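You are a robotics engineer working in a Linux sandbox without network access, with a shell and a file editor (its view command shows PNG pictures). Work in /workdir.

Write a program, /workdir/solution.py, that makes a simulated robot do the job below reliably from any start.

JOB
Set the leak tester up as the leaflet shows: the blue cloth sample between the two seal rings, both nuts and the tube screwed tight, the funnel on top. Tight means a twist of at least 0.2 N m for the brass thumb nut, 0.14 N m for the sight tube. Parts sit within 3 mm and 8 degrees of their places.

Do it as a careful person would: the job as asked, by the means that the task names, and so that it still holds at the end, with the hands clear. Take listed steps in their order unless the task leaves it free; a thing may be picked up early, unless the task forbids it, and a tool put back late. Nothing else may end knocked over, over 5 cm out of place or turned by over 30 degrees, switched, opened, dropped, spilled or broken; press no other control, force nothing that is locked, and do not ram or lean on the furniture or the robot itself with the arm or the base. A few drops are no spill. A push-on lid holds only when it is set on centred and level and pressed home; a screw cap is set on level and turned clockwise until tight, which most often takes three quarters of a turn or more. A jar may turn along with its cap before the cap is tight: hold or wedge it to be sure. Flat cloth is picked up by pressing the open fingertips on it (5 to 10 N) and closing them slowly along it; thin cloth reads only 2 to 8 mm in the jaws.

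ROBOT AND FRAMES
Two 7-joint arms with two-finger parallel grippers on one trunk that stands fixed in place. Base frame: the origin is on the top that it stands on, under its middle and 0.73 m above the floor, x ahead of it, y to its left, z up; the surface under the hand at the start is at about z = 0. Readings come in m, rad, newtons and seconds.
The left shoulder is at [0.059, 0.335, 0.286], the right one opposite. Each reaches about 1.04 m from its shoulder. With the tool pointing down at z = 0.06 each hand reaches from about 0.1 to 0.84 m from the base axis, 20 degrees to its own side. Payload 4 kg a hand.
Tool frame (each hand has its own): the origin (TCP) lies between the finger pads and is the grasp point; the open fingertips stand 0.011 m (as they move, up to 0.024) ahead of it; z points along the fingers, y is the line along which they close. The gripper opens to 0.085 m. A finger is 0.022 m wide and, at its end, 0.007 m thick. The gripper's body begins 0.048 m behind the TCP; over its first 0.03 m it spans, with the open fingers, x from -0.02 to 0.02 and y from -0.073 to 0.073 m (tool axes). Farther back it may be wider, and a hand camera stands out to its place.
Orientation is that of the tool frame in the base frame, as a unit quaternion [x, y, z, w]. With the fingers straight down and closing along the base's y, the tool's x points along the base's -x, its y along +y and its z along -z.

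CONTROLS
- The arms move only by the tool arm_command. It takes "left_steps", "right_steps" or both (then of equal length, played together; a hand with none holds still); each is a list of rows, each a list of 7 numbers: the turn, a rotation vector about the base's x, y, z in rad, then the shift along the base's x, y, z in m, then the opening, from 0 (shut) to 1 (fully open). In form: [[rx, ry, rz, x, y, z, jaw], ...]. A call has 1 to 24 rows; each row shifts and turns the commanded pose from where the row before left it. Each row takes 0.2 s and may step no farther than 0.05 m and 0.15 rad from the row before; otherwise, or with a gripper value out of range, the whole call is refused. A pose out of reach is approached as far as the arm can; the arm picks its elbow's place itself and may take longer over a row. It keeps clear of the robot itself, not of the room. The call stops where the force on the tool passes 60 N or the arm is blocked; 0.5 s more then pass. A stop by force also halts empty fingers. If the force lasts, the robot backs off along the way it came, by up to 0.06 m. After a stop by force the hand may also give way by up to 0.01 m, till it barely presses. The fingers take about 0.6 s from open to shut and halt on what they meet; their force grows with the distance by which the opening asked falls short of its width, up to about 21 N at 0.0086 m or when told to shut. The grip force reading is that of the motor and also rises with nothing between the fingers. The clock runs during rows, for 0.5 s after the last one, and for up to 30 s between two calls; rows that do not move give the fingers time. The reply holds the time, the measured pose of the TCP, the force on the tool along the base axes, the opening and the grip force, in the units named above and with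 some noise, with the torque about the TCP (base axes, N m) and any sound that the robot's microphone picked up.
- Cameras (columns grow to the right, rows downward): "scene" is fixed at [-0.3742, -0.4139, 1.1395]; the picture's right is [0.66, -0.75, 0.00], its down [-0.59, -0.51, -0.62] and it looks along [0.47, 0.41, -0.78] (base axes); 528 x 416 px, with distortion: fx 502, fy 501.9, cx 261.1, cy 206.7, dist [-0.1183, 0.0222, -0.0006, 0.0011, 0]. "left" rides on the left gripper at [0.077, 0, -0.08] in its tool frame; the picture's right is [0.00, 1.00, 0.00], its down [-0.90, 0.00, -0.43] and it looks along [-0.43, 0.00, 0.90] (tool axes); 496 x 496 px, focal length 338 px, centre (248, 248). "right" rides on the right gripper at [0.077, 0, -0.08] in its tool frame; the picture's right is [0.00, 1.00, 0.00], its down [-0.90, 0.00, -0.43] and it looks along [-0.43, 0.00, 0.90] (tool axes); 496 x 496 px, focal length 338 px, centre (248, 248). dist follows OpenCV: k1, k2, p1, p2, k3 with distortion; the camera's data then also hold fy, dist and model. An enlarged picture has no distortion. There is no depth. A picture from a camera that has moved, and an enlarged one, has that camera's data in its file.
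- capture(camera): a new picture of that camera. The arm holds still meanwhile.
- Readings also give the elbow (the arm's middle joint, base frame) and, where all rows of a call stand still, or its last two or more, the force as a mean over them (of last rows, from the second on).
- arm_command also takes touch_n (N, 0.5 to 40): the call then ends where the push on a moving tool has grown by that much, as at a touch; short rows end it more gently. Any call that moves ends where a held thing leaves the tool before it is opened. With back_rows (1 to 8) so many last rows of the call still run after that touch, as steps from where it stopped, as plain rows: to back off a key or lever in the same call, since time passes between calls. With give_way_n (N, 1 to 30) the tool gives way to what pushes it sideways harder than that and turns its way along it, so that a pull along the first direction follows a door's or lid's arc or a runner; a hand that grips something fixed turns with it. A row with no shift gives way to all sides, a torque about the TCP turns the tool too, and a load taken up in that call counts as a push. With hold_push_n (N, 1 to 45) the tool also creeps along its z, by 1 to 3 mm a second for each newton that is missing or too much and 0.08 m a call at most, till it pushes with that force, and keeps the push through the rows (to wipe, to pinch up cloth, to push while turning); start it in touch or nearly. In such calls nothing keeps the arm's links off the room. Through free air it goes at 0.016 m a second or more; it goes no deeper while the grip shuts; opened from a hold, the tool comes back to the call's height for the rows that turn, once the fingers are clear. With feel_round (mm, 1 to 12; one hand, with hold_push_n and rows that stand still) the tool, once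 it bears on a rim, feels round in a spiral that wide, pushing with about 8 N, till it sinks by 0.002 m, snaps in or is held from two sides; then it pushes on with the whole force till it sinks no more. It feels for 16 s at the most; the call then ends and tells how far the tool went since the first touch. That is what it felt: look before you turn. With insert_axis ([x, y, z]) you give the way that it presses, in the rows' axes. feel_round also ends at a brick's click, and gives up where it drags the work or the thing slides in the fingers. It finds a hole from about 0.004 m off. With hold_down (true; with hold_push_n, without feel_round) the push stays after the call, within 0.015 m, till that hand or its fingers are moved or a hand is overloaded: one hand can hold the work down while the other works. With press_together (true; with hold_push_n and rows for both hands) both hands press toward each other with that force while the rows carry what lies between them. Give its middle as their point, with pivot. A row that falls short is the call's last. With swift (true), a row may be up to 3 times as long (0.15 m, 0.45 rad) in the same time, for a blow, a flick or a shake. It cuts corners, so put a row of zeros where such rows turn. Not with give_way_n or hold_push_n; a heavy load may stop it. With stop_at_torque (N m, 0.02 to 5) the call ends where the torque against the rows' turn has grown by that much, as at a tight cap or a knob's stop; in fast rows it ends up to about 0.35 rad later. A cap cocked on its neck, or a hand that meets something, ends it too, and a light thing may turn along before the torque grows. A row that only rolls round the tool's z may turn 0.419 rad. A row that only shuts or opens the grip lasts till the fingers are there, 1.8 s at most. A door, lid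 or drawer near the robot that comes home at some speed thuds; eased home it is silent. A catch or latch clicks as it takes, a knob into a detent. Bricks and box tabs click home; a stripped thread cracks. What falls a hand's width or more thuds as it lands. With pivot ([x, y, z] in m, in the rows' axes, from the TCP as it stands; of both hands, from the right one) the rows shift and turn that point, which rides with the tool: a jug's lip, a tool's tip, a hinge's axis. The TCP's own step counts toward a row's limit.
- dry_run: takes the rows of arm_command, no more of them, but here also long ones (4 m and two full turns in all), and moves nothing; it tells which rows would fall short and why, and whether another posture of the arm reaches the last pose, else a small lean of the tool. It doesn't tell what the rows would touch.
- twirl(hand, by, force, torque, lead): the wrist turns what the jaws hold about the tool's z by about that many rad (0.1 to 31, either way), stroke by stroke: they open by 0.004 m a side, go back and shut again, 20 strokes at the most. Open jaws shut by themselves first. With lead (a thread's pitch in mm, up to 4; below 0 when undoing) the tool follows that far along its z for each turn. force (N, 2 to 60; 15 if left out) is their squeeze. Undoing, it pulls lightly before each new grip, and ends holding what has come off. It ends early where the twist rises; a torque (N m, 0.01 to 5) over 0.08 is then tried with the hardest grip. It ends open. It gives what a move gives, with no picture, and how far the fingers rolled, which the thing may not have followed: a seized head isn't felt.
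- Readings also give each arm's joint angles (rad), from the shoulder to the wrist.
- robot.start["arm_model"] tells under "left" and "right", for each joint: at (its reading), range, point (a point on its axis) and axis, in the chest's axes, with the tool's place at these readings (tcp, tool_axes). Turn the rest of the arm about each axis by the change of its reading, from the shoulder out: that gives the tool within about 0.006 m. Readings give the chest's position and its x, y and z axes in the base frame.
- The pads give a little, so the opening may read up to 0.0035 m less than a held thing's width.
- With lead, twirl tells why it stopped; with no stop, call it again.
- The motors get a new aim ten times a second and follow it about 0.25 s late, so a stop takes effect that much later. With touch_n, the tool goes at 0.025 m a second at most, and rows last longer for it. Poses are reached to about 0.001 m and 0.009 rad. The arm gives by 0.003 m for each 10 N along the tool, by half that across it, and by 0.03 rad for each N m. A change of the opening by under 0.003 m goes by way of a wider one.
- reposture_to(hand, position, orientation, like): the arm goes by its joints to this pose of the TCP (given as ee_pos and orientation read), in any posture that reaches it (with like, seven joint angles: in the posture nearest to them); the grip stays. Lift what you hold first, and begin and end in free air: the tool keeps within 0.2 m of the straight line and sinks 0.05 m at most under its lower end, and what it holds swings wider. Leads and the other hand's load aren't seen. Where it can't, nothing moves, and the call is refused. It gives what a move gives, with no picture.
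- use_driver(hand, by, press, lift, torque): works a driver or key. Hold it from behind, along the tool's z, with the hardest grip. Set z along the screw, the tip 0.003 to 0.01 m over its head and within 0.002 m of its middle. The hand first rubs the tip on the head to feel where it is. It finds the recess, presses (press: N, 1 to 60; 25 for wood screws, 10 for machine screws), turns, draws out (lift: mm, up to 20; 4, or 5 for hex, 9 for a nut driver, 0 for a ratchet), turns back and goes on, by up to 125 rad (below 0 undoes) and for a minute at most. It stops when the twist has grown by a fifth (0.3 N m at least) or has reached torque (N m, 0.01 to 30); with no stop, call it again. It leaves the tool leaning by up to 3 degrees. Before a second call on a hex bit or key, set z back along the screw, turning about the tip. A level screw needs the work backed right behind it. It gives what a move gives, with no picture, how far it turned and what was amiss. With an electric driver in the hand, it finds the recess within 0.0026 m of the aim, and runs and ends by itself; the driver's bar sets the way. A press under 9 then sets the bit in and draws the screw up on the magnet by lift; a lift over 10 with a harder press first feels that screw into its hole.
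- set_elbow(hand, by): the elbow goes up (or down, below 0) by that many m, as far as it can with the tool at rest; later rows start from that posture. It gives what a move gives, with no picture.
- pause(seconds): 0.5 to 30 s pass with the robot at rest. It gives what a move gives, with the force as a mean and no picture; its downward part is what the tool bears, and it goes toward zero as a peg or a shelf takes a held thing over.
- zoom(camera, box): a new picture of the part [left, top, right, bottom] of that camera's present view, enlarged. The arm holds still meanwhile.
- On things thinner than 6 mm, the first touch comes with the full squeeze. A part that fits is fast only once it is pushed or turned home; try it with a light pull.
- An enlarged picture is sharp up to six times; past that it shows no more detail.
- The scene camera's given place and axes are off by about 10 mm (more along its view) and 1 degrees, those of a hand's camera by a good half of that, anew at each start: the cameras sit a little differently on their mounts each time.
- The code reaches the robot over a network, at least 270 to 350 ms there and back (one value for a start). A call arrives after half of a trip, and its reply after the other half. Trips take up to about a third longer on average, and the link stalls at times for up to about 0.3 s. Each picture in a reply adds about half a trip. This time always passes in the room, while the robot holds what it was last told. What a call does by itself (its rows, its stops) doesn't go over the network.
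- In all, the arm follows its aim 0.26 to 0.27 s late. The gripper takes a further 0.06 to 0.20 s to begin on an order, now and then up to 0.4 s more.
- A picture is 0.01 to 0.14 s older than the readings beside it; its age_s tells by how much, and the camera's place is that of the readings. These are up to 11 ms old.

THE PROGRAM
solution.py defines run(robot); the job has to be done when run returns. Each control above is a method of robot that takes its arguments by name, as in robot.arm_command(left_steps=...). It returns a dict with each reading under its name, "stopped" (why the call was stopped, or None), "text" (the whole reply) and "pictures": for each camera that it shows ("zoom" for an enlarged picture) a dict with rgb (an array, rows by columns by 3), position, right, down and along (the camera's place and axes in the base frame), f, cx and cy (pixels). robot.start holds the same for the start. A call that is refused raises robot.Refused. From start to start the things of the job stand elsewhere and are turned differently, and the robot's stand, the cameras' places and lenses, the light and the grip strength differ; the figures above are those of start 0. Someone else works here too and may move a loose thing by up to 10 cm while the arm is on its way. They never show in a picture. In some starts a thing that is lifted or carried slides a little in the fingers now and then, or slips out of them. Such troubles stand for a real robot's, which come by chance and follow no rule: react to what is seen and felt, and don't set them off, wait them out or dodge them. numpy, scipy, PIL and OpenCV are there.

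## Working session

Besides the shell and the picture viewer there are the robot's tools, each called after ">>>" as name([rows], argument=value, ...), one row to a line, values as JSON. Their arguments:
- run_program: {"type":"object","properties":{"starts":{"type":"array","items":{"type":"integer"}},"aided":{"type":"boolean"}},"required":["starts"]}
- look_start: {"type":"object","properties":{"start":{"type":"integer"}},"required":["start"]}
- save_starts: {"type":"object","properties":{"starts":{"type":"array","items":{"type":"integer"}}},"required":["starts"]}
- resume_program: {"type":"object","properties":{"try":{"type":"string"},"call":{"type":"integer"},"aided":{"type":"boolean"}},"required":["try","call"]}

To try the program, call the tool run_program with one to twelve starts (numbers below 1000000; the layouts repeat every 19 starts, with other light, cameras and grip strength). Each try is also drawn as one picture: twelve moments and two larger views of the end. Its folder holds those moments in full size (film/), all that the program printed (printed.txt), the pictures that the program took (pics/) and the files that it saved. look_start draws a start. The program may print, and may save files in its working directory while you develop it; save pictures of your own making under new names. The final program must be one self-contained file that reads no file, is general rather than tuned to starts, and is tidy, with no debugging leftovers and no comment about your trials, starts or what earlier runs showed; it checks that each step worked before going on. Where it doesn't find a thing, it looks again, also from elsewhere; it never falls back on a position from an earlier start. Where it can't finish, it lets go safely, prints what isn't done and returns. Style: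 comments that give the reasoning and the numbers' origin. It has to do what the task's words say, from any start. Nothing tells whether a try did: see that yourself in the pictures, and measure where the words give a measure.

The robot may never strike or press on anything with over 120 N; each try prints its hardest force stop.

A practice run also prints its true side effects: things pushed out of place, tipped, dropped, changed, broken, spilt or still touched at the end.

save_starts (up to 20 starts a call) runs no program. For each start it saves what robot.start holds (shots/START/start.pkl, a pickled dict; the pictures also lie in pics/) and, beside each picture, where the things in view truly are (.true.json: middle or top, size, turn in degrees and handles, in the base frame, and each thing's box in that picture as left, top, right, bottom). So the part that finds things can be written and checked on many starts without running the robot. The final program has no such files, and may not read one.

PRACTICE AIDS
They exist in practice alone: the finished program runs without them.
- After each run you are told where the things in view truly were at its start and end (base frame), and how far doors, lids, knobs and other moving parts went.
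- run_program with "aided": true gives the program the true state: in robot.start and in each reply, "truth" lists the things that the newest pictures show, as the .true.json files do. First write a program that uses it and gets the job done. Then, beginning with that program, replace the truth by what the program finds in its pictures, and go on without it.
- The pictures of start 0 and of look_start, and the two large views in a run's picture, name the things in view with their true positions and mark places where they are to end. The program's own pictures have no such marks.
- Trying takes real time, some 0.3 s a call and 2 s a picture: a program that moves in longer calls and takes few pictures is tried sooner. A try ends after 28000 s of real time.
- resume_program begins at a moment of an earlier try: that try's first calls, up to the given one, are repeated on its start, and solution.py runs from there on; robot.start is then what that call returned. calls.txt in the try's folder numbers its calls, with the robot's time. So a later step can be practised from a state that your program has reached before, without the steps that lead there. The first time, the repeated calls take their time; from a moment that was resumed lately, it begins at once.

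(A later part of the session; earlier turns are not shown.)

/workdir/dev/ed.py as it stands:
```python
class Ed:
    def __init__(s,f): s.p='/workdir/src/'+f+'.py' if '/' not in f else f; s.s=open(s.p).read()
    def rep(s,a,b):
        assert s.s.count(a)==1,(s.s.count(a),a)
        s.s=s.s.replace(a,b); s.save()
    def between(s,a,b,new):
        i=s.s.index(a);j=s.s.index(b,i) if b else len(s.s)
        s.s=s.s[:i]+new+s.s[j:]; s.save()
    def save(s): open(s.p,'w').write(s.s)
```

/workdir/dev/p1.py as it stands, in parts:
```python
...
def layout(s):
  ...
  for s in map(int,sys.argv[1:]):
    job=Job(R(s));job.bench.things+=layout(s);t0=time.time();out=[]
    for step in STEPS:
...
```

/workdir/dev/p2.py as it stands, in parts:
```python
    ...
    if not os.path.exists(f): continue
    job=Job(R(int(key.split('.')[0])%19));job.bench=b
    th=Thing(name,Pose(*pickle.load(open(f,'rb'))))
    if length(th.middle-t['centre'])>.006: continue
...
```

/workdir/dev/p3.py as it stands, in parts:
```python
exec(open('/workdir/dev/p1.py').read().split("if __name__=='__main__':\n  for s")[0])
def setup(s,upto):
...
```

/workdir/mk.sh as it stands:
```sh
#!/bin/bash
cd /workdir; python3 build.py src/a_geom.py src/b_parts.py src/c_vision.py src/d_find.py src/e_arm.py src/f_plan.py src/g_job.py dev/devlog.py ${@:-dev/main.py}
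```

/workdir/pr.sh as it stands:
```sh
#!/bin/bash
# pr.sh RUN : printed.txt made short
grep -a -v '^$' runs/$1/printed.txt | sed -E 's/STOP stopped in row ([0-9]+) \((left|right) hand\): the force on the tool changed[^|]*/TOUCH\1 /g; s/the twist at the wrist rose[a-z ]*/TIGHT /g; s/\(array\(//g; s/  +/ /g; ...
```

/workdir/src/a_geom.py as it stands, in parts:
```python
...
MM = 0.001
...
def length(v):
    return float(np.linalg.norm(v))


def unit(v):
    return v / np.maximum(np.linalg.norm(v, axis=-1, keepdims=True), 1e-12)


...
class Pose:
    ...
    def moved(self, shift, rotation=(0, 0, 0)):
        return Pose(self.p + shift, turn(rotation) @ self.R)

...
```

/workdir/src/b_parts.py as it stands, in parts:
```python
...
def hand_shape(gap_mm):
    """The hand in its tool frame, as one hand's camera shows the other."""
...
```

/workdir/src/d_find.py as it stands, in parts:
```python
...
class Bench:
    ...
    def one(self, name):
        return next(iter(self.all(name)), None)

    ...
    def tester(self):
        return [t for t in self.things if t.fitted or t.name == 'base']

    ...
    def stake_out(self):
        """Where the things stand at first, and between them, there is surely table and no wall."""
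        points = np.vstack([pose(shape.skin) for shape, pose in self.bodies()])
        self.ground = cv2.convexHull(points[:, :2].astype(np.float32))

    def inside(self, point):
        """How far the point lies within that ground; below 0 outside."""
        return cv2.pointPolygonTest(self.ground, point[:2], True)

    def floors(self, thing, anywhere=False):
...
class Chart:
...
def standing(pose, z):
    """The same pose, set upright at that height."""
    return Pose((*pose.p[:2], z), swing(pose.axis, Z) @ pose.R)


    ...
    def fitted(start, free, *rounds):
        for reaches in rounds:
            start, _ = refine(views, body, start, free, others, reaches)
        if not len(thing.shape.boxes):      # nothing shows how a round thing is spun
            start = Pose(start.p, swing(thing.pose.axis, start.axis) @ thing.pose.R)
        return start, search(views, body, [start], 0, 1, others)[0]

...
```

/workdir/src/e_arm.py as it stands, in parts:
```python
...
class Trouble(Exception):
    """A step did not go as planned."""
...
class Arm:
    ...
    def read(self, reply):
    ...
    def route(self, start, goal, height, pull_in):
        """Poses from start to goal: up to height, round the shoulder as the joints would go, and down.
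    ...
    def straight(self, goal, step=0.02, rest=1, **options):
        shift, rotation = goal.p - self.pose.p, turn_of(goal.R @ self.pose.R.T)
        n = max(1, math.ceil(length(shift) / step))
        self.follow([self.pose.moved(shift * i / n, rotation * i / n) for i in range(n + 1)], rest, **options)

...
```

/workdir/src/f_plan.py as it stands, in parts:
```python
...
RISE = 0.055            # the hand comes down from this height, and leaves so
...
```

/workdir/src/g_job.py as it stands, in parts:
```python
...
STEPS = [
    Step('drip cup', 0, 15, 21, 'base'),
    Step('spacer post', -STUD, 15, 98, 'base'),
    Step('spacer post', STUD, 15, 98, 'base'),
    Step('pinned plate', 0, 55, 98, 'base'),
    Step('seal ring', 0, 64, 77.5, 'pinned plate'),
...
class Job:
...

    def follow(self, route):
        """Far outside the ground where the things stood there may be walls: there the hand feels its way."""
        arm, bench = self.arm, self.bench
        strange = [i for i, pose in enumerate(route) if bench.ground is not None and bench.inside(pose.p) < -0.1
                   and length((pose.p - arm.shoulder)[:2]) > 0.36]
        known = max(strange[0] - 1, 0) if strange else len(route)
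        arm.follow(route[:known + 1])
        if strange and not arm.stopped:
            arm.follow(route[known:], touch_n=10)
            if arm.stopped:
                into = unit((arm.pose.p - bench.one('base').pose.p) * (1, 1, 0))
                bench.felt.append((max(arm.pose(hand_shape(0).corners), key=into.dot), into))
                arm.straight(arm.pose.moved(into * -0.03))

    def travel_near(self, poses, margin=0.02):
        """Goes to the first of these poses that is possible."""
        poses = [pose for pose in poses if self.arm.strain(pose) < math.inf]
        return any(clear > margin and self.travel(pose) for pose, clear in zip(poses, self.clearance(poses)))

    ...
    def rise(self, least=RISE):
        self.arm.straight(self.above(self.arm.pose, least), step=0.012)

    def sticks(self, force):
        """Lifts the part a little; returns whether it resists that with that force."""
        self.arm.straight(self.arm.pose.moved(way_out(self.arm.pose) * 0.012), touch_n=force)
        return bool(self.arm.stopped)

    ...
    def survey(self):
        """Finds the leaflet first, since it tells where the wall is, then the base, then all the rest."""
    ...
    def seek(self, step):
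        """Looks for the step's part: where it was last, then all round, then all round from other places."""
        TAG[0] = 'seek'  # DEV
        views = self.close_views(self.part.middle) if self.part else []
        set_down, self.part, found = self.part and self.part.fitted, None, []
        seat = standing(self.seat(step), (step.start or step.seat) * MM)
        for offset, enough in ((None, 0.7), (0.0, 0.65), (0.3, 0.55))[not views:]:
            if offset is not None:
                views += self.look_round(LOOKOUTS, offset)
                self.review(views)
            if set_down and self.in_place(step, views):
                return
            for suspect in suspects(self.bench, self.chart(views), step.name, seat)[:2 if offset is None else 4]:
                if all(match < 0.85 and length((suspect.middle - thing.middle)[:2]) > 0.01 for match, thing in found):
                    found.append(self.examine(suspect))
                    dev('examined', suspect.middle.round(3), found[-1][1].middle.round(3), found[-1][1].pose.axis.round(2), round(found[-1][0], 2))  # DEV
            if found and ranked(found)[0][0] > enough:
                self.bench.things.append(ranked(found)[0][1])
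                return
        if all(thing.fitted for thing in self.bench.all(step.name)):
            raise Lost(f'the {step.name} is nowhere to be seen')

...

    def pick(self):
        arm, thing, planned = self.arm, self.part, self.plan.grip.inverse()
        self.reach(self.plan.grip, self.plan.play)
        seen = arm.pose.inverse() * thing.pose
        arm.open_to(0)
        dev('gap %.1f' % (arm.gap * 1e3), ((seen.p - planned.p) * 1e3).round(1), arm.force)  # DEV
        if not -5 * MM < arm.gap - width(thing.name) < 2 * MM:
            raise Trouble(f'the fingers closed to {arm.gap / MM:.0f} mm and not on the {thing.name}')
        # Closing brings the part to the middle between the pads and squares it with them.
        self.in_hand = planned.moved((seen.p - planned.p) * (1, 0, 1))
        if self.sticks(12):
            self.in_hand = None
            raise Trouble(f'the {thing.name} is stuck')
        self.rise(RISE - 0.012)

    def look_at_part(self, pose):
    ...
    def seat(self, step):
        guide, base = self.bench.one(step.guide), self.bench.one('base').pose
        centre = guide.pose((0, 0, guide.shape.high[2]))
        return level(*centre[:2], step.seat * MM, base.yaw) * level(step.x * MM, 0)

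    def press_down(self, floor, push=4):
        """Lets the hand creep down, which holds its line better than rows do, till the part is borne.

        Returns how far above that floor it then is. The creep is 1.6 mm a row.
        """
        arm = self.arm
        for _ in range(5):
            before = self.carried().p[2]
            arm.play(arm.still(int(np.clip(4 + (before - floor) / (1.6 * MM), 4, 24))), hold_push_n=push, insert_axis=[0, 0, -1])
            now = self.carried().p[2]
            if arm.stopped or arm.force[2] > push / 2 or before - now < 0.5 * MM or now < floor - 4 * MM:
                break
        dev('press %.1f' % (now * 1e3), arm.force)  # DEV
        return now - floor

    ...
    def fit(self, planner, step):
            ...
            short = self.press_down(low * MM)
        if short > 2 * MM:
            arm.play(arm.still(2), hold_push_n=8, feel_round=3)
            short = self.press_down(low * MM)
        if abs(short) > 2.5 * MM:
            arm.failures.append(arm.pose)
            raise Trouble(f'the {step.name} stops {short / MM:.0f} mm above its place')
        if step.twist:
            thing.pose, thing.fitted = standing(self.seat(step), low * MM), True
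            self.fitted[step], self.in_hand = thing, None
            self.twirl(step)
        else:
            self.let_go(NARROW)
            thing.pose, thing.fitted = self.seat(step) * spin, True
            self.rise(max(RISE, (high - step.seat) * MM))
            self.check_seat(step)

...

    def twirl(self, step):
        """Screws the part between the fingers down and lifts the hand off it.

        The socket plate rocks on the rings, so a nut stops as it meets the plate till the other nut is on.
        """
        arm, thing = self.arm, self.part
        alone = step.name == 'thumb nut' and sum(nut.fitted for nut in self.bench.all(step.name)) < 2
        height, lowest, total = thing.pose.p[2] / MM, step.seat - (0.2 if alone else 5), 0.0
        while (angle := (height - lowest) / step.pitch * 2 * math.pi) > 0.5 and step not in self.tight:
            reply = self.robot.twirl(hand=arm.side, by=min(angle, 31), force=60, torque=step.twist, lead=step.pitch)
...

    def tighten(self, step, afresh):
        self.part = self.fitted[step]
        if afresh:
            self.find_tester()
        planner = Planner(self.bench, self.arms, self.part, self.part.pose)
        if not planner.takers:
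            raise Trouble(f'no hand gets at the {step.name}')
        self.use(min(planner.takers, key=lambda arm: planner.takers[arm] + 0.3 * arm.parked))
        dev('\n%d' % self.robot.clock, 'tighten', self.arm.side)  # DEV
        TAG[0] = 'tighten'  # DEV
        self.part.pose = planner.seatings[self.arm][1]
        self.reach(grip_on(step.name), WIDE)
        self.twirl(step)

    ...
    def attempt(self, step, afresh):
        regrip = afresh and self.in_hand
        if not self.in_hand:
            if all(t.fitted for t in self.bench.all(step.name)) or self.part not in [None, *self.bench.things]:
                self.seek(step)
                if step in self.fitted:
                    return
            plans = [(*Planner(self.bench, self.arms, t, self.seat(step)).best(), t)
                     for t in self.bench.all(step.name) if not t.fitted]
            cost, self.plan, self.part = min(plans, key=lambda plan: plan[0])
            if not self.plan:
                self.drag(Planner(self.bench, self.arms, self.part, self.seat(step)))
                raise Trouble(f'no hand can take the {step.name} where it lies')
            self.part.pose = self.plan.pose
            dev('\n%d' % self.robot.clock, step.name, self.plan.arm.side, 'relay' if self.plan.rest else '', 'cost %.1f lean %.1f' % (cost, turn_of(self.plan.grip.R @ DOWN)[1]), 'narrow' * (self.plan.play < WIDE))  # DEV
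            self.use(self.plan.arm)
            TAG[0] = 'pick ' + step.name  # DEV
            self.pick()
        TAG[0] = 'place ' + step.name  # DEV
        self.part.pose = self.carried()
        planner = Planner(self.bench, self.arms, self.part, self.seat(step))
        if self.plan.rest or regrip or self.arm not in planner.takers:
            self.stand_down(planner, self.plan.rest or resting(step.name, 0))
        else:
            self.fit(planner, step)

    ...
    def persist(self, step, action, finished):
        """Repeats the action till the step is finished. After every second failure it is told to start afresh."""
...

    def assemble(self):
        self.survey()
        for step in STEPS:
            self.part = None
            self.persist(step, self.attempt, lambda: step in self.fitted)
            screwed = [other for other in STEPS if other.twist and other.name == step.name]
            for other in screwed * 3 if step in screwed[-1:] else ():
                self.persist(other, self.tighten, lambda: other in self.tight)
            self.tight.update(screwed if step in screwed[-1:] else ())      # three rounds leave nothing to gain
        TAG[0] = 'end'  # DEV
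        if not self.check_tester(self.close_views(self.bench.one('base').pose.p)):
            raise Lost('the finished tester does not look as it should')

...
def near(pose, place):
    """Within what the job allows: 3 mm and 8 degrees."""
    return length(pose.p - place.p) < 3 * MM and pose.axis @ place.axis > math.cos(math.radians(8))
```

```bash
cd /workdir; cat > /tmp/e2.py <<'EOF'
exec(open('dev/ed.py').read())
g=Ed('g_job')
g.between("    def follow(self, route):","    def travel_near(",'''    def uncharted(self, pose):
        """Whether a wall may stand there: off the ground where the things stood, and off the arm's own place."""
        return self.bench.inside(pose.p) < -0.1 and length((pose.p - self.arm.shoulder)[:2]) > 0.36

    def follow(self, route):
        """Follows a route; where it is uncharted, slowly and by touch."""
        arm = self.arm
        safe = list(itertools.takewhile(lambda pose: not self.uncharted(pose), route))
        arm.follow(safe or route[:1])
        if len(safe) < len(route) and not arm.stopped:
            arm.follow([arm.pose, *route[len(safe):]], touch_n=10)
            if arm.stopped and self.uncharted(arm.pose):
                into = unit((arm.pose.p - self.bench.one('base').pose.p) * (1, 1, 0))
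                self.bench.felt.append((max(arm.pose(hand_shape(0).corners), key=into.dot), into))
                arm.straight(arm.pose.moved(into * -0.03))
                raise Trouble(f'the {arm.side} hand has touched something at {arm.pose.p.round(2)}')

''')
d=Ed('d_find')
d.rep('''        """How far the point lies within that ground; below 0 outside."""
        return cv2.pointPolygonTest(self.ground, point[:2], True)
''','''        """How far the point lies within that ground; below 0 outside."""
        return 0.0 if self.ground is None else cv2.pointPolygonTest(self.ground, point[:2], True)
''')
p=Ed('/workdir/dev/p1.py')
p.rep("job.bench.things+=layout(s);","job.bench.things+=layout(s);job.bench.stake_out();")
p=Ed('/workdir/dev/p2.py')
p.rep("job.bench=b\n","job.bench=b;b.stake_out()\n")
EOF
python3 /tmp/e2.py; (OMP_NUM_THREADS=1 timeout 550 python3 dev/p1.py 0 1 2 3 4 5 6 7 8 9 > /tmp/p1a.txt 2>&1 & OMP_NUM_THREADS=1 timeout 550 python3 dev/p1.py 10 11 12 13 14 15 16 17 18 > /tmp/p1b.txt 2>&1; wait); cat /tmp/p1a.txt /tmp/p1b.txt
```

```text
0 r0.0 r0.0 r0.0 l3.7/0.5>r0.6 r0.3 l0.6 l0.3 l0.2 l0.0 l0.0 l0.0 l0.0 6s
1 r0.1 r0.1 r0.5 r0.4 l1.2 l0.7 l0.7 l0.4 l0.0 r0.3 r0.0 l0.5 3s
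2 l0.4 l0.3 r3.3/0.3>r0.1 r2.6/-0.2>r0.1 l0.8 l0.3 l1.4 l0.3 l0.1 l0.1 l0.0 l0.0 27s
3 r0.0 r0.1 r0.1 l3.7/0.4>r0.6 l0.6 l0.3 l0.7 l0.1 l0.1 l0.1 l0.0 l0.0 5s
4 r0.0 r0.2 l0.4 l3.6/0.5>r0.6 r0.3 r0.4 r0.4 l0.5 l0.0 l0.1 l0.0 r4.5/-0.5>l0.3 13s
5 r0.0 r0.1 r0.3 l1.2 l0.3 l0.3 l0.3 l0.1 r0.3 l0.4 l5.3/0.8>l0.0 l0.0 16s
6 r2.5/-0.1>r0.1 r0.1 r0.2 l3.8/0.4>r0.9 r0.3 l3.2/0.0>r0.6 l3.3/0.0>r0.6 l3.9/0.4>r0.9 r0.0 l0.3 l6.1/0.9R0.3>l0.0 l0.0 51s
7 l0.0 l0.1 l2.4/0.0>r0.4 l0.4 l0.3 l0.3 l0.3 l0.2 l0.0 l0.1 r11.1/-0.9nR0.5>r0.2 l0.3 52s
8 r0.0 r0.1 r4.3/0.4>r0.0 r0.3 l0.7 l0.2 l0.3 l0.3 l0.1 l0.3 l0.0 l0.0 26s
9 ? r0.1 r0.1 r2.9/-0.2>r0.3 r0.3 r0.5 l0.7 l0.3 l0.0 l0.3 l8.6/0.9nR0.5>r0.3 r0.0 11s
10 r0.0 r0.1 l0.4 l3.2/0.4>r0.4 r0.3 r0.5 l0.6 l0.3 l0.1 l0.1 r6.5/-0.9>r0.0 l0.3 14s
11 l3.0/0.3>r0.3 r1.3 r2.6/0.3>r0.1 r1.3 l0.6 l0.6 l0.4 l0.2 r0.3 r0.4 r0.0 l0.3 28s
12 r0.0 r0.0 r0.1 l3.4/0.3>r0.7 r0.4 r0.6 l3.0/0.0>r0.6 l3.1/0.0>r0.7 r0.0 l2.6/0.0>r0.3 r0.0 r0.0 34s
13 r0.1 r0.1 r0.3 l4.9/0.7>r0.7 r0.4 l0.6 l0.3 l0.2 l0.0 l3.1/0.3>l0.0 l0.0 r5.4/-0.7>r0.0 34s
14 r0.0 l0.3 l3.4/0.3>l0.1 r0.7 r0.5 r0.4 l0.6 l0.4 l0.0 l0.0 l0.0 r0.3 23s
15 l0.2 l0.1 l3.5/0.5>r0.4 r3.0/-0.3>r0.0 r0.3 l0.6 l0.3 l0.3 l0.0 l0.3 l0.0 r4.9/-0.5>l0.3 23s
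16 l0.1 l0.1 r0.4 r3.1/-0.3>r0.3 r0.4 r0.3 r0.3 l0.6 l0.0 r0.4 r0.0 r0.0 6s
17 l0.0 l0.1 r0.4 l0.6 l0.3 l0.5 l0.7 l0.1 l0.0 l0.0 l0.2 r0.4 3s
18 r0.0 l0.4 l0.4 r1.1 r0.3 l0.6 l0.3 l0.2 l0.1 l0.1 l0.0 l0.0 3s
```

```bash
cd /workdir; ./mk.sh dev/m_rec.py; python3 -m pyflakes solution.py 2>&1 | head
```

```text
python3.13: No module named pyflakes
```

>>> run_program(starts=[3,12,1,5], aided=true)

```text
start 3: the program ran to its end; ended at 2361 s after 824 calls; force stops 0; side effects: none; picture: runs/018_start3/film.png
truly, at the start (base frame, m): tester base middle [0.255, 0.097, 0.049], turned -82.0 degrees; spacer post middle [0.11, 0.121, 0.02], turned -135.0 degrees; spacer post middle [0.355, 0.254, 0.02], turned 114.0 degrees; pinned plate middle [0.106, 0.518, 0.011], turned 36.0 degrees; seal ring middle [0.178, -0.139, 0.019], turned -60.0 degrees; seal ring middle [0.247, -0.261, 0.019], turned -60.0 degrees; sample hoop middle [0.212, -0.2, 0.019], turned -60.0 degrees; socket plate middle [0.434, 0.483, 0.011], turned 176.0 degrees; funnel middle [0.299, -0.202, 0.034], turned -60.0 degrees; brass thumb nut middle [0.347, 0.303, 0.007], turned -62.0 degrees; brass thumb nut middle [0.376, 0.358, 0.007], turned 83.0 degrees; sight tube middle [0.218, -0.084, 0.078], turned 169.0 degrees; tester leaflet middle [0.516, 0.042, 0.133], turned -87.0 degrees; parts board middle [0.244, -0.182, 0.014], turned -60.0 degrees
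truly, at the end (base frame, m): tester base middle [0.256, 0.097, 0.049], turned -82.0 degrees; spacer post middle [0.263, 0.038, 0.035], turned 106.0 degrees; pinned plate middle [0.255, 0.097, 0.066], turned 98.0 degrees; seal ring middle [0.255, 0.097, 0.076], turned -68.0 degrees; seal ring middle [0.255, 0.095, 0.066], turned -51.0 degrees; sample hoop middle [0.255, 0.096, 0.071], turned -97.0 degrees; socket plate middle [0.255, 0.096, 0.089], turned -82.0 degrees; funnel middle [0.256, 0.096, 0.234], turned -31.0 degrees; brass thumb nut middle [0.264, 0.037, 0.095], turned -114.0 degrees; sight tube middle [0.255, 0.096, 0.158], turned 139.0 degrees
                                                                                                                                                                                                                                                                                                                                                                                                                                                                                                                                                                                                                                                                                                                                                                                                                                                                                                                                                                                                                                                                                                                                                                                                                                                                                                                                                                                                                                                                                                                                                                                                                                                                                                                                                                                                  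                                                                                                                                                                                                                                                                                                                                                                                                                                                                                                                                                                                                                                                                        fitted 12 tight 3 shove; 949 shoved; 1037 no hand can take socket plate where it lies; 1590 thumb nut is not where it was

start 12: the program ran to its end; ended at 2589 s after 858 calls; force stops 0; side effects: none; picture: runs/018_start12/film.png
truly, at the start (base frame, m): tester base middle [0.242, 0.208, 0.049], turned -164.0 degrees; drip cup middle [0.483, 0.134, 0.013], turned -86.0 degrees; spacer post middle [0.346, 0.072, 0.02], turned -115.0 degrees; spacer post middle [0.422, 0.087, 0.02], turned 147.0 degrees; pinned plate middle [0.245, 0.393, 0.011], turned -169.0 degrees; seal ring middle [0.326, -0.072, 0.019], turned -128.0 degrees; seal ring middle [0.24, -0.183, 0.019], turned -128.0 degrees; sample hoop middle [0.283, -0.127, 0.019], turned -128.0 degrees; socket plate middle [0.498, 0.467, 0.011], turned -79.0 degrees; funnel middle [0.314, -0.208, 0.034], turned -128.0 degrees; brass thumb nut middle [0.429, 0.024, 0.007], turned -2.0 degrees; brass thumb nut middle [0.526, 0.217, 0.007], turned -91.0 degrees; sight tube middle [0.369, -0.137, 0.078], turned -128.0 degrees; parts board middle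 [0.312, -0.15, 0.014], turned -128.0 degrees; tester leaflet middle [0.621, -0.048, 0.133], turned -90.0 degrees
truly, at the end (base frame, m): tester base middle [0.242, 0.208, 0.049], turned -164.0 degrees; drip cup middle [0.243, 0.21, 0.028], turned -70.0 degrees; spacer post middle [0.3, 0.225, 0.035], turned -5.0 degrees; spacer post middle [0.185, 0.192, 0.035], turned 147.0 degrees; pinned plate middle [0.242, 0.209, 0.066], turned -164.0 degrees; seal ring middle [0.243, 0.21, 0.066], turned 165.0 degrees; seal ring middle [0.243, 0.21, 0.076], turned -86.0 degrees; sample hoop middle [0.242, 0.209, 0.071], turned -142.0 degrees; socket plate middle [0.243, 0.209, 0.089], turned -164.0 degrees; funnel middle [0.243, 0.209, 0.234], turned -78.0 degrees; brass thumb nut middle [0.185, 0.192, 0.095], turned -21.0 degrees; brass thumb nut middle [0.3, 0.225, 0.095], turned 160.0 degrees; sight tube middle [0.243, 0.209, 0.158], turned -87.0 degrees
                                                                                                                                                                                                                                                                                                                                                                                                                                                                                                                                                                                                                                                                                                                                                                                                                                                                                                                                                                                                                                                                                                                                                                                                                                                                                                                                                                                                                                                                                   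                                                                                                                                                                                                                                                                                                                                                                                                                                                                                                                                                                                                                                                                                                                                                                                                                                                                                                                      fitted 12 tight 3 slip; 230 fingers are empty; 376 fingers are empty; 444 fingers are empty; 992 fingers are empty; 1211 fingers are empty; 2198 fingers are empty; 2431 fingers are empty

start 1: the program ran to its end; ended at 2595 s after 966 calls; force stops 0; side effects: none; picture: runs/018_start1/film.png
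truly, at the start (base frame, m): tester base middle [0.172, 0.106, 0.049], turned 153.0 degrees; drip cup middle [0.373, -0.077, 0.013], turned 80.0 degrees; spacer post middle [0.445, -0.114, 0.02], turned 73.0 degrees; spacer post middle [0.363, 0.305, 0.02], turned 58.0 degrees; pinned plate middle [0.22, 0.317, 0.011], turned -39.0 degrees; seal ring middle [0.254, -0.19, 0.019], turned -110.0 degrees; seal ring middle [0.205, -0.321, 0.019], turned -110.0 degrees; sample hoop middle [0.23, -0.255, 0.019], turned -110.0 degrees; socket plate middle [0.579, 0.369, 0.011], turned -173.0 degrees; funnel middle [0.283, -0.323, 0.034], turned -110.0 degrees; brass thumb nut middle [0.435, 0.21, 0.007], turned -99.0 degrees; brass thumb nut middle [0.421, 0.15, 0.007], turned -110.0 degrees; sight tube middle [0.324, -0.189, 0.078], turned 138.0 degrees; tester leaflet middle [0.611, 0.058, 0.133], turned -90.0 degrees; parts board middle [0.264, -0.268, 0.014], turned -110.0 degrees
truly, at the end (base frame, m): tester base middle [0.171, 0.107, 0.049], turned 153.0 degrees; drip cup middle [0.171, 0.107, 0.028], turned 143.0 degrees; spacer post middle [0.118, 0.134, 0.035], turned 108.0 degrees; spacer post middle [0.225, 0.079, 0.035], turned -14.0 degrees; pinned plate middle [0.171, 0.107, 0.066], turned -27.0 degrees; seal ring middle [0.172, 0.107, 0.066], turned -93.0 degrees; sample hoop middle [0.172, 0.106, 0.071], turned -84.0 degrees; socket plate middle [0.172, 0.106, 0.089], turned 153.0 degrees; funnel middle [0.172, 0.105, 0.234], turned -93.0 degrees; brass thumb nut middle [0.225, 0.079, 0.095], turned 99.0 degrees; brass thumb nut middle [0.118, 0.134, 0.095], turned -168.0 degrees; sight tube middle [0.172, 0.106, 0.158], turned -168.0 degrees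; parts board middle [0.264, -0.268, 0.014], turned -110.0 degrees
                                                                                                                                                                                                                                                                                                                                                                                                                                                                                                                                                                                                                                                                                                                                                                                                                                                                                                                                                                                                                                                                                                                                                                                                                                                                                                                                                                                                                                                                                                                                                                                                                                                                                                                                                                                                                                                                                                                                                                                                                                                                                                                                                                                                                                                                                                                                                                    fitted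 12 tight 3 slip; 275 fingers are empty; 454 fingers are empty; 820 fingers are empty; 1060 fingers are empty; 1468 fingers are empty; 1558 fingers are empty; 1634 thumb nut is not where it was; 2185 fingers are empty

start 5: the program ran to its end; ended at 4066 s after 1567 calls; force stops 0; side effects: none; picture: runs/018_start5/film.png
truly, at the start (base frame, m): tester base middle [0.243, 0.128, 0.049], turned -81.0 degrees; drip cup middle [0.447, -0.099, 0.013], turned -99.0 degrees; spacer post middle [0.131, 0.238, 0.02], turned -64.0 degrees; spacer post middle [0.195, 0.309, 0.02], turned -174.0 degrees; pinned plate middle [0.335, 0.358, 0.011], turned -97.0 degrees; seal ring middle [0.284, -0.1, 0.019], turned -107.0 degrees; seal ring middle [0.243, -0.234, 0.019], turned -107.0 degrees; sample hoop middle [0.263, -0.167, 0.019], turned -107.0 degrees; socket plate middle [0.465, 0.374, 0.011], turned 41.0 degrees; funnel middle [0.308, -0.283, 0.03], turned -59.0 degrees; brass thumb nut middle [0.462, 0.14, 0.007], turned 60.0 degrees; brass thumb nut middle [0.478, 0.243, 0.007], turned -175.0 degrees; sight tube middle [0.383, -0.004, 0.015], turned 163.0 degrees; tester leaflet middle [0.619, 0.03, 0.133], turned -90.0 degrees; parts board middle [0.298, -0.178, 0.014], turned -107.0 degrees
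truly, at the end (base frame, m): tester base middle [0.242, 0.128, 0.049], turned -82.0 degrees; pinned plate middle [0.242, 0.129, 0.066], turned 99.0 degrees; sample hoop middle [0.242, 0.129, 0.071], turned -138.0 degrees; socket plate middle [0.242, 0.129, 0.089], turned -82.0 degrees; funnel middle [0.242, 0.129, 0.234], turned -41.0 degrees; brass thumb nut middle [0.251, 0.069, 0.095], turned -51.0 degrees; brass thumb nut middle [0.234, 0.188, 0.095], turned 92.0 degrees; sight tube middle [0.242, 0.129, 0.158], turned 20.0 degrees
                                                                                                                                                                                                                                                                                                                                                                                                                                                                                                                                                                                                                                                                                                                                                                                                                                                                                                                                                                                                                                                                                                                                                                                                                                                                                                                                                                                                                                                                                                                                                                                                                                                                                                                                                                                                                                                                                                                            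                                                                                                                                                                                            fitted 12 tight 3 slip; 227 fingers are empty; 408 fingers are empty; 971 fingers are empty; 1496 fingers are empty; 1676 fingers are empty; 1829 fingers are empty; 2023 fingers are empty; 2189 fingers are empty; 2275 thumb nut is stuck; 2358 thumb nut is stuck; 2433 thumb nut is stuck; 2506 thumb nut is stuck; 2587 thumb nut is stuck; 2662 thumb nut is stuck; 2739 thumb nut is stuck; 2828 thumb nut is stuck; 3213 fingers are empty; 3911 fingers are empty
```

```bash
cd /workdir; ./pr.sh 018_start5 | awk '$1>=1900 && $1<=3300' | cut -c1-900
```

```text
1938 seal ring left cost 0.3 lean 0.0 | found [-0.3 0.4 0.] z 16.0 [0. -0. 1.] 0.8 | gap 43.2 [-0.6 0.2 0.1] [0.5 0.1 -0.5] | hold [-0.7 -0.1 0.1] 0.68 | tester [-0.3 0.] 0.003 0.78 | press 73.3 [-1.5 0.2 6.1] | seated [0.6 -0.4] 0.88 | 
1992 socket plate left cost 0.1 lean 0.0 | found [-0.7 0.4 0.] z 0.0 [-0. 0. 1.] 0.71 | gap 55.9 [-0.3 0. -0.5] [0.5 0.8 1.2] | 
2065 socket plate left cost 0.1 lean 0.0 | found [-0.5 -0.1 0.] z 0.0 [-0. 0. 1.] 0.73 | gap 56.0 [-0.6 -0. -0.7] [0.9 0.1 0.7] | tester [-0.1 0.] -0.000 0.75 | hold [0.2 -0.1 0.2] 0.72 | press 79.5 [0.5 0.1 3.3] | seated [0.4 0.2] 0.73 | 
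2147 thumb nut left cost 0.0 lean 0.0 | found [0.6 0.8 0.] z 0.0 [0. -0. 1.] 0.45 | gap 26.9 [-0.3 -0.4 -0.4] [1. 0.1 0.7] | hold [-0.5 0. -0.] 0.47 | tester [0.1 0.1] -0.000 0.69 | 
2226 thumb nut left cost 0.2 lean 0.0 | found [0.4 -0.1 1.5] z 94.7 [0. 0.06 1.] 0.43 | gap 27.1 [0.4 0.8 0.4] [-2.7 0.3 0.3] | TOUCH1 | thumb nut: the thumb nut is stuck
2313 thumb nut left cost 0.2 lean 0.0 | found [-0.9 0.6 1.3] z 95.4 [0.06 0.03 1.] 0.46 | gap 26.9 [-0.1 -0.1 -0.2] [1.5 1.1 -0.2] | TOUCH1 | thumb nut: the thumb nut is stuck
2397 thumb nut left cost 0.1 lean 0.0 | found [-0.9 0.6 0.6] z 94.7 [0.06 0.03 1.] 0.47 | gap 27.2 [0. -0.3 -0.3] [2.1 -0.1 1.2] | TOUCH1 | thumb nut: the thumb nut is stuck
2468 thumb nut left cost 0.1 lean 0.0 | found [-0.9 0.5 1.1] z 95.3 [0.05 0.04 1.] 0.47 | gap 26.8 [-0.2 0.8 -1.1] [-3.1 0. 0.8] | TOUCH1 | thumb nut: the thumb nut is stuck
2541 thumb nut left cost 0.2 lean 0.0 | found [0.5 -0.6 0.6] z 94.7 [-0. 0.06 1.] 0.41 | gap 26.9 [0.2 -0.2 -0.3] [0.7 -0.2 0.3] | TOUCH1 | thumb nut: the thumb nut is stuck
2624 thumb nut left cost 0.2 lean 0.0 | found [0.5 -0.5 0.] z 94.6 [-0. 0.06 1.] 0.43 | gap 26.8 [-0.2 -0.1 0.2] [-0.1 -1.2 2.5] | TOUCH1 | thumb nut: the thumb nut is stuck
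2696 thumb nut left cost 0.1 lean 0.0 | found [0.9 -1.3 1.1] z 94.5 [-0.02 0.05 1.] 0.41 | gap 26.7 [-0.5 -0.3 -0.2] [-0.2 0.5 -0.6] | TOUCH1 | thumb nut: the thumb nut is stuck
2776 thumb nut left cost 0.2 lean 0.0 | found [0.3 -0.1 1.] z 94.7 [-0. 0.06 1.] 0.42 | gap 27.0 [0. -0.3 0.3] [0.6 0.9 0.] | TOUCH1 | thumb nut: the thumb nut is stuck
2866 thumb nut left cost 0.2 lean 0.0 | found [0.6 -0.5 1.3] z 94.8 [-0. 0.06 1.] 0.44 | gap 27.0 [-0. 0.2 -0.1] [-0.1 0.3 1.1] | hold [-0.2 -0.1 -0.1] 0.42 | tester [-0.8 0.9] -0.004 0.68 | press 98.8 [-1.2 0.5 6.1] | press 95.0 [-1.3 -2.2 5.8] | twirl 92.2/91.0 16.1 6 | twirl 90.6/89.0 12.6 5 | twirl 89.0/87.8 7.8 4 | seated [0.4 -1.6] 0.78 | 
3128 thumb nut right cost 0.8 lean 0.0 | found [0.4 0.5 0.8] z 0.8 [0.03 0.02 1.] 0.51 | gap 26.5 [0.2 0.7 -0.6] [0.1 -0.3 0.2] | hold [0.2 -0.1 -0.4] 0.46 | tester [0.7 -0.9] -0.006 0.59 | 
3291 thumb nut right cost 0.1 lean 0.0 | found [0.8 0.9 0.7] z 94.4 [-0.05 -0.03 1.] 0.47 | gap 26.5 [-0.3 -0.2 0.5] [-0.9 -0.1 0.6] | hold [-0.4 -0.3 -0.1] 0.43 | tester [0.1 0.1] -0.002 0.64 | press 94.5 [0.3 -0.4 3.5] | twirl 94.5/91.1 15.9 6 | twirl 93.6/89.1 12.6 5 | twirl 92.5/87.3 TIGHT 11.0 6 | seated [-0.1 0.2] 0.75 | 
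```

```bash
cd /workdir; ./pr.sh 018_start3 | sed -n '8,60p' | cut -c1-700; ./pr.sh 018_start1 | grep -a -B3 -A3 "not where" | cut -c1-700
```

```text
412 spacer post right cost 0.1 lean 0.0 | found [0.3 0.3 0.] z 0.0 [0. -0. 1.] 0.66 | gap 17.3 [0.1 -0.4 -0.4] [-0.7 0. -0.7] | hold [1.5 0.3 -0.] 0.73 | tester [-0.3 -0.1] -0.002 0.77 | press 16.2 [-1.5 -1.1 4.3] | seated [-0.1 -0.3] 0.89 | 
FLIP pinned plate 0 4.484348688702311 | found [0.1 -0.5 0.] z 0.0 [0. 0. 1.] 0.81 | gap 55.9 [0.1 -0.2 -0.] [0.8 0.8 1.7] | hold [-0.5 -0.3 -0.1] 0.66 | press 74.7 [0.7 -0.1 1.2] | 
FLIP pinned plate 1 inf | 
553 pinned plate left relay cost 5.5 lean 0.6 | found [-0.1 0.4 0.] z 75.0 [-0.5 0.87 0.] 0.69 | gap 56.0 [0.2 0. 0.3] [1. -0.5 0.5] | hold [-0.5 -0.2 0.] 0.7 | press 0.0 [-1. 0.4 2.5] | 
612 pinned plate right cost 0.6 lean 0.0 | found [0.3 0.2 0.] z 0.0 [0. 0. 1.] 0.86 | gap 56.0 [0.1 -0.3 0.2] [-0.1 0.7 -0.4] | tester [0.1 0.1] 0.003 0.79 | hold [-0.2 0.3 0.2] 0.72 | press 54.8 [0.2 -0.9 3.7] | seated [-0.2 0.4] 0.88 | 
696 seal ring left cost 0.6 lean 0.0 | found [0.1 -0.1 0.] z 16.0 [0. -0. 1.] 0.83 | gap 43.4 [-0.1 0.4 0.2] [0.8 0.8 0.1] | hold [-0.9 -0.1 0.2] 0.67 | tester [0.2 -0.8] 0.002 0.78 | press 63.6 [0.3 0.9 6.7] | seated [0.3 -0.9] 0.91 | 
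783 sample hoop left cost 0.3 lean 0.0 | found [0.2 -0.1 0.] z 16.0 [0. -0. 1.] 0.95 | gap 43.8 [-0.1 0. 0.2] [0.3 0.3 -0.8] | hold [-0.1 -0.4 0.1] 0.76 | tester [-0.2 -0.2] 0.001 0.83 | press 68.7 [-1.3 0.9 7.2] | seated [0.4 0.4] 0.96 | 
829 seal ring left cost 0.7 lean 0.0 | found [-0.4 -0.5 0.] z 16.0 [0. -0. 1.] 0.75 | gap 43.7 [0.9 0. 0.] [-0.7 0.2 -0.6] | hold [-0.2 -0.3 -0.] 0.66 | tester [-0. -0.1] 0.001 0.78 | press 73.5 [-0.2 0.1 3.3] | seated [-0.1 0.6] 0.91 | found [0.5 -0.4 0.] z 0.0 [0. -0. 1.] 0.76 | gap 56.0 [0.4 0.1 -0.3] [0.8 0.4 -0.8] | press 0 [-0.4 -0.3 4.6] | TOUCH2 | socket plate: shoved
examined [0.34 0.106 0.01] [0.34 0.106 0.01] [0. -0. 1.] 1.01 | TOUCH3 | socket plate: no hand can take the socket plate where it lies
examined [0.368 0.134 0.01] [0.368 0.134 0.01] [0. -0. 1.] 0.92 | 
1090 socket plate left cost 3.4 lean 0.0 narrow | found [-0. 0.2 0.] z 0.0 [0. -0. 1.] 0.7 | gap 55.9 [0.3 0.3 -0.3] [-0.5 -0.1 0.6] | tester [0. 0.5] -0.002 0.65 | hold [0. -0.4 -0.] 0.73 | press 79.0 [-0.3 0.2 5.5] | seated [0.2 -0.7] 0.8 | 
FLIP thumb nut 0 3.724543033892153 | found [0.7 -0.1 0.] z 0.0 [0. -0. 1.] 0.55 | gap 26.9 [0.2 0.3 0.1] [-0.5 0. 0.1] | hold [0.1 -0.3 0.1] 0.67 | press 13.6 [-0.1 -0.1 1.8] | 
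FLIP thumb nut 1 inf | 
1232 thumb nut left cost 0.1 lean 0.0 | found [0.3 -0.3 0.1] z 0.1 [-0.06 -0. 1.] 0.48 | gap 26.6 [-0.1 0.4 -0.3] [0.5 0.8 -0.5] | hold [0. -0.2 -0.] 0.47 | tester [-0.2 0.1] 0.000 0.75 | press 93.9 [0.4 1.4 4.8] | twirl 91.3/91.0 16.6 6 | twirl 89.5/89.0 12.6 5 | twirl 88.1/87.8 7.3 4 | seated [0.1 0.2] 0.8 | 
1470 thumb nut left relay cost 5.4 lean 0.7 | found [0.1 -0.3 0.] z 13.3 [-0.49 0.87 0.] 0.63 | gap 26.7 [0.6 0.1 0.] [0.2 -0.1 -0.3] | hold [-0.4 -0.3 0.6] 0.67 | press 0.2 [0.4 -0.8 2.9] | 
1535 thumb nut right cost 0.3 lean 0.0 | found [0.5 0.1 0.] z 0.0 [0. -0. 1.] 0.28 | thumb nut: the thumb nut is not where it was
examined [0.222 0.284 0.007] [0.223 0.284 0.007] [0. -0. 1.] 0.91 | 
1635 thumb nut right cost 0.0 lean 0.0 | found [-0. 0.1 0.] z 0.0 [0. -0. 1.] 0.52 | gap 26.6 [0.1 0.1 -0.2] [0.1 -0.3 0.] | hold [-0.3 0.3 -0.4] 0.5 | tester [0.8 0.4] -0.001 0.52 | press 93.2 [-2.1 -0.7 3.4] | twirl 91.3/91.1 15.9 6 | twirl 90.3/89.1 12.6 5 | twirl 88.7/87.3 TIGHT 11.1 6 | seated [0.3 0.7] 0.73 | 
1903 tighten right | found [-0.4 -0. 0.] z 88.0 [0. -0. 1.] 0.49 | twirl 88.2/87.8 TIGHT 1.0 2 | seated [0. 0.] 0.7 | 
1947 sight tube right cost 0.0 lean 0.0 | found [-0.3 -0. 0.] z 8.0 [0. -0. 1.] 0.71 | gap 29.5 [0.2 0.9 0.2] [0.4 0.1 -0.2] | hold [-0.1 -0.3 0.] 0.64 | tester [-0.5 -0.6] -0.004 0.65 | press 97.9 [0.7 -0.1 4.] | press 98.0 [-0.5 1.5 3.2] | STOP stopped in row 2 (right hand): it sank and bears again, or is held from two sides; the commanded pos | press 92.7 [-1. -1.3 4.] | twirl 89.6/88.8 15.2 6 | twirl 89.1/87.7 TIGHT 3.2 8 | seated [-0.1 0.6] 0.85 | 
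FLIP funnel 0 1.4757039828370475 | found [0.3 0.7 0.] z 12.0 [0. -0. 1.] 0.74 | gap 56.4 [-0.4 -0.1 0.1] [-0.9 0.1 0.8] | hold [-0.5 0.2 -0.1] 0.73 | press 9.8 [-1.9 -0.2 3.6] | 
FLIP funnel 1 inf | 
2222 funnel right relay cost 3.9 lean 0.8 | found [-2.5 0.2 0.] z 9.5 [-0.11 -0.88 0.45] 0.8 | gap 54.6 [0.1 -0. -0.7] [-0.6 0.1 0.2] | hold [-0. 0.4 -0.3] 0.72 | press 0.0 [1. -0.1 4.1] | 
2277 funnel right cost 0.0 lean 0.0 | found [-0.1 -0.3 0.] z 0.0 [-0. -0. 1.] 0.85 | gap 55.3 [0.2 -0.2 -0.4] [0. 0.2 -0.1] | tester [-0.3 0.2] 0.003 0.7 | hold [0.1 0.3 0.] 0.67 | press 211.9 [-0.3 -0.6 3.1] | seated [0.2 -0.4] 0.92 | tester [-0. 0.] 0.000 0.71 | The leak tester is set up.
 fitted 12 tight 3 shove; 949 shoved; 1037 no hand can take socket plate where it lies; 1590 thumb nut is not where it was
examined [0.18 0.201 0.007] [0.181 0.201 0.007] [0. 0. -1.] 0.99 | 
1509 thumb nut right relay cost 14.1 lean -2.5 narrow | found [2.5 1.4 2.3] z 16.2 [0.02 0.02 -1.] 0.49 | gap 25.9 [0.3 0. -0.1] [0.2 0.8 2.] | STOP stopped in row 2 (right hand): the held thing left the tool; the commanded pose is now the measured | thumb nut: the fingers are empty
examined [0.174 0.196 0.007] [0.173 0.195 0.007] [-0. 0. -1.] 0.9 | 
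1603 thumb nut right relay cost 14.2 lean -2.6 narrow | found [-0.5 0. 0.] z 13.9 [-0. 0. -1.] 0.3 | thumb nut: the thumb nut is not where it was
examined [0.251 0.172 0.007] [0.252 0.174 0.007] [-0. -0. -1.] 0.93 | 
1672 thumb nut right relay cost 13.7 lean -2.4 narrow | found [-0.5 -0.3 0.] z 13.9 [-0. 0. -1.] 0.49 | gap 26.7 [-0.2 0.3 0.7] [0.1 -0.7 0.3] | hold [0.7 -0. -0.6] 0.69 | press 12.6 [-0.1 -1.1 4.6] | 
1744 thumb nut right relay cost 6.4 lean -1.0 | found [0.1 0.1 0.] z 13.3 [-0.51 0.86 0.] 0.49 | gap 26.2 [-0.1 0.3 0.1] [0. -0.7 0.2] | hold [-0. -0.1 -0.4] 0.51 | press -0.6 [0.4 -0.2 2.6] | 
--
2277 sight tube right relay cost 9.6 lean -1.0 narrow | found [-0.2 0.5 0.] z 15.0 [-0.91 0.42 0.] 0.54 | gap 29.2 [-0.3 -0.7 0.3] [0.8 0.6 2.] | hold [-0.4 0.3 0.1] 0.56 | press 0.4 [-0.3 -1.1 3.] | 
2359 sight tube right cost 0.0 lean 0.0 | found [1. 0.4 0.] z 0.0 [-0. -0. 1.] 0.72 | gap 29.4 [0.2 -1.1 -0.3] [-0.2 0.2 1.2] | hold [-0.3 0.4 0.1] 0.64 | tester [-0.4 -0.2] -0.001 0.63 | press 93.6 [-1.3 -2.4 2.8] | twirl 89.1/88.7 15.4 6 | twirl 88.2/87.8 TIGHT 3.0 3 | seated [-0.1 0.2] 0.85 | 
2503 funnel left cost 0.5 lean 0.0 | found [-0.9 0.4 0.] z 12.0 [0. -0. 1.] 0.85 | gap 55.4 [0.2 -0.1 -0.1] [-0.7 -0.1 -1.] | tester [0.3 0.] -0.000 0.75 | hold [0.5 -0.2 0.2] 0.78 | press 212.1 [-1.4 2.1 6.3] | seated [-0.5 -1.] 0.97 | tester [-0.1 0.] -0.000 0.76 | The leak tester is set up.
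 fitted 12 tight 3 slip; 275 fingers are empty; 454 fingers are empty; 820 fingers are empty; 1060 fingers are empty; 1468 fingers are empty; 1558 fingers are empty; 1634 thumb nut is not where it was; 2185 fingers are empty
```

```bash
cd /workdir; cat > /tmp/e3.py <<'EOF'
exec(open('dev/ed.py').read())
g=Ed('g_job')
g.rep("""    def pick(self):
        arm, thing, planned""",'''    def pick(self):
        """Grips the part and lifts it; returns whether it has come free."""
        arm, thing, planned''')
g.rep("""        if self.sticks(12):
            self.in_hand = None
            raise Trouble(f'the {thing.name} is stuck')
        self.rise(RISE - 0.012)
""","""        if self.sticks(12):
            return False
        self.rise(RISE - 0.012)
        return True
""")
g.rep("""            thing.pose, thing.fitted = standing(self.seat(step), low * MM), True
            self.fitted[step], self.in_hand = thing, None
            self.twirl(step)
""","""            self.screw_on(step)
""")
g.rep("""    def twirl(self, step):
""",'''    def screw_on(self, step):
        """The part in the fingers stands where its thread takes; from now on it is part of the tester."""
        self.part.pose, self.part.fitted = self.first_rest(step), True
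        self.fitted[step], self.in_hand = self.part, None
        self.twirl(step)

    def twirl(self, step):
''')
g.rep("""    def press_down(self""",'''    def first_rest(self, step):
        """Where the step's part comes to rest when it is put on: on its seat, or on its thread."""
        return standing(self.seat(step), (step.start or step.seat) * MM)

    def press_down(self''')
g.rep("""        seat = standing(self.seat(step), (step.start or step.seat) * MM)
""","")
g.rep("step.name, seat)[:2 if","step.name, self.first_rest(step))[:2 if")
g.rep("""            self.pick()
        TAG""","""            if not self.pick():
                if not (step.twist and near(self.part.pose, self.first_rest(step))):
                    self.in_hand = None
                    raise Trouble(f'the {step.name} is stuck')
                self.press_down(step.start * MM)    # it has fallen onto its thread, and that has caught it
                return self.screw_on(step)
        TAG""")
g.between("    def assemble(self):","        TAG[0] = 'end'",'''    def run_down(self, step):
        """Whether the step's part is screwed down as far as its seat."""
        return step in self.tight or step in self.fitted and self.fitted[step].pose.p[2] < (step.seat + 0.5) * MM

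    def assemble(self):
        self.survey()
        for step in STEPS:
            self.part = None
            self.persist(step, self.attempt, lambda: step in self.fitted)
            if step.twist:
                self.persist(step, self.tighten, lambda: self.run_down(step))
            # The nuts share the plate's load, so they are tightened by turns; three rounds leave nothing to gain.
            screwed = [other for other in STEPS if other.twist and other.name == step.name]
            if step in screwed[-1:]:
                for other in screwed * 3:
                    self.persist(other, self.tighten, lambda: other in self.tight)
                self.tight.update(screwed)
''')
g.rep("""    def tighten(self, step, afresh):
        self.part = self.fitted[step]
""","""    def tighten(self, step, afresh):
        if step not in self.fitted:     # it has had to come off again
            return self.attempt(step, afresh)
        self.part = self.fitted[step]
""")
EOF
python3 /tmp/e3.py; sed -n '/def twirl/,/def attempt/p' src/g_job.py
```

```text
    def twirl(self, step):
        """Screws the part between the fingers down and lifts the hand off it.

        The socket plate rocks on the rings, so a nut stops as it meets the plate till the other nut is on.
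        """
        arm, thing = self.arm, self.part
        alone = step.name == 'thumb nut' and sum(nut.fitted for nut in self.bench.all(step.name)) < 2
        height, lowest, total = thing.pose.p[2] / MM, step.seat - (0.2 if alone else 5), 0.0
        while (angle := (height - lowest) / step.pitch * 2 * math.pi) > 0.5 and step not in self.tight:
            reply = self.robot.twirl(hand=arm.side, by=min(angle, 31), force=60, torque=step.twist, lead=step.pitch)
            arm.read(reply)
            arm.jaw = min(1.0, arm.gap / FULL_GAP + 0.01)
            total += reply['fingers rolled']
            height -= max(reply['fingers rolled'], 0.3) / (2 * math.pi) * step.pitch
            thing.pose = standing(thing.pose, max(height, step.seat) * MM)      # it may not have followed the fingers
            dev('twirl %.1f/%.1f' % ((arm.pose * grip_on(step.name).inverse()).p[2] * 1e3, height), (arm.stopped or '')[:70], round(reply['fingers rolled'], 1), reply['strokes'])  # DEV
            slips_at = re.search(r'at about ([\d.]+) N m', arm.stopped or '')
            if 'rose to the torque' in (arm.stopped or '') or slips_at and float(slips_at[1]) > step.twist - 0.03:
                self.tight.add(step)
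            elif arm.stopped:
                raise Trouble(f'turning the {step.name}: {arm.stopped}')
        if step in self.tight and height > step.seat + 2.5:
            self.undo(step)
            raise Trouble(f'the {step.name} binds before it is down')
        if total > 1.5:     # more than the pads' give: it has turned, which changes the load on the other nut
            self.tight -= {other for other in STEPS if other.name == step.name and other != step}
        if not (alone or step in self.tight):
            raise Trouble(f'the {step.name} turns without getting tight')
        arm.open_to(width(step.name) + WIDE)
        self.rise()
        self.check_seat(step)

    def undo(self, step):
        """Takes a part that has gone on crooked off its thread again."""
        arm, thing = self.arm, self.part
        self.tight.discard(step)
        arm.read(self.robot.twirl(hand=arm.side, by=-20, torque=2 * step.twist, lead=-step.pitch))
        arm.open_to(0)
        if not self.sticks(8):
            thing.fitted, self.in_hand = False, grip_on(step.name).inverse()
            del self.fitted[step]

    def tighten(self, step, afresh):
        if step not in self.fitted:     # it has had to come off again
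            return self.attempt(step, afresh)
        self.part = self.fitted[step]
        if afresh:
            self.find_tester()
        planner = Planner(self.bench, self.arms, self.part, self.part.pose)
        if not planner.takers:
            raise Trouble(f'no hand gets at the {step.name}')
        self.use(min(planner.takers, key=lambda arm: planner.takers[arm] + 0.3 * arm.parked))
        dev('\n%d' % self.robot.clock, 'tighten', self.arm.side)  # DEV
        TAG[0] = 'tighten'  # DEV
        self.part.pose = planner.seatings[self.arm][1]
        self.reach(grip_on(step.name), WIDE)
        self.twirl(step)

    # -- a step

    def attempt(self, step, afresh):
```

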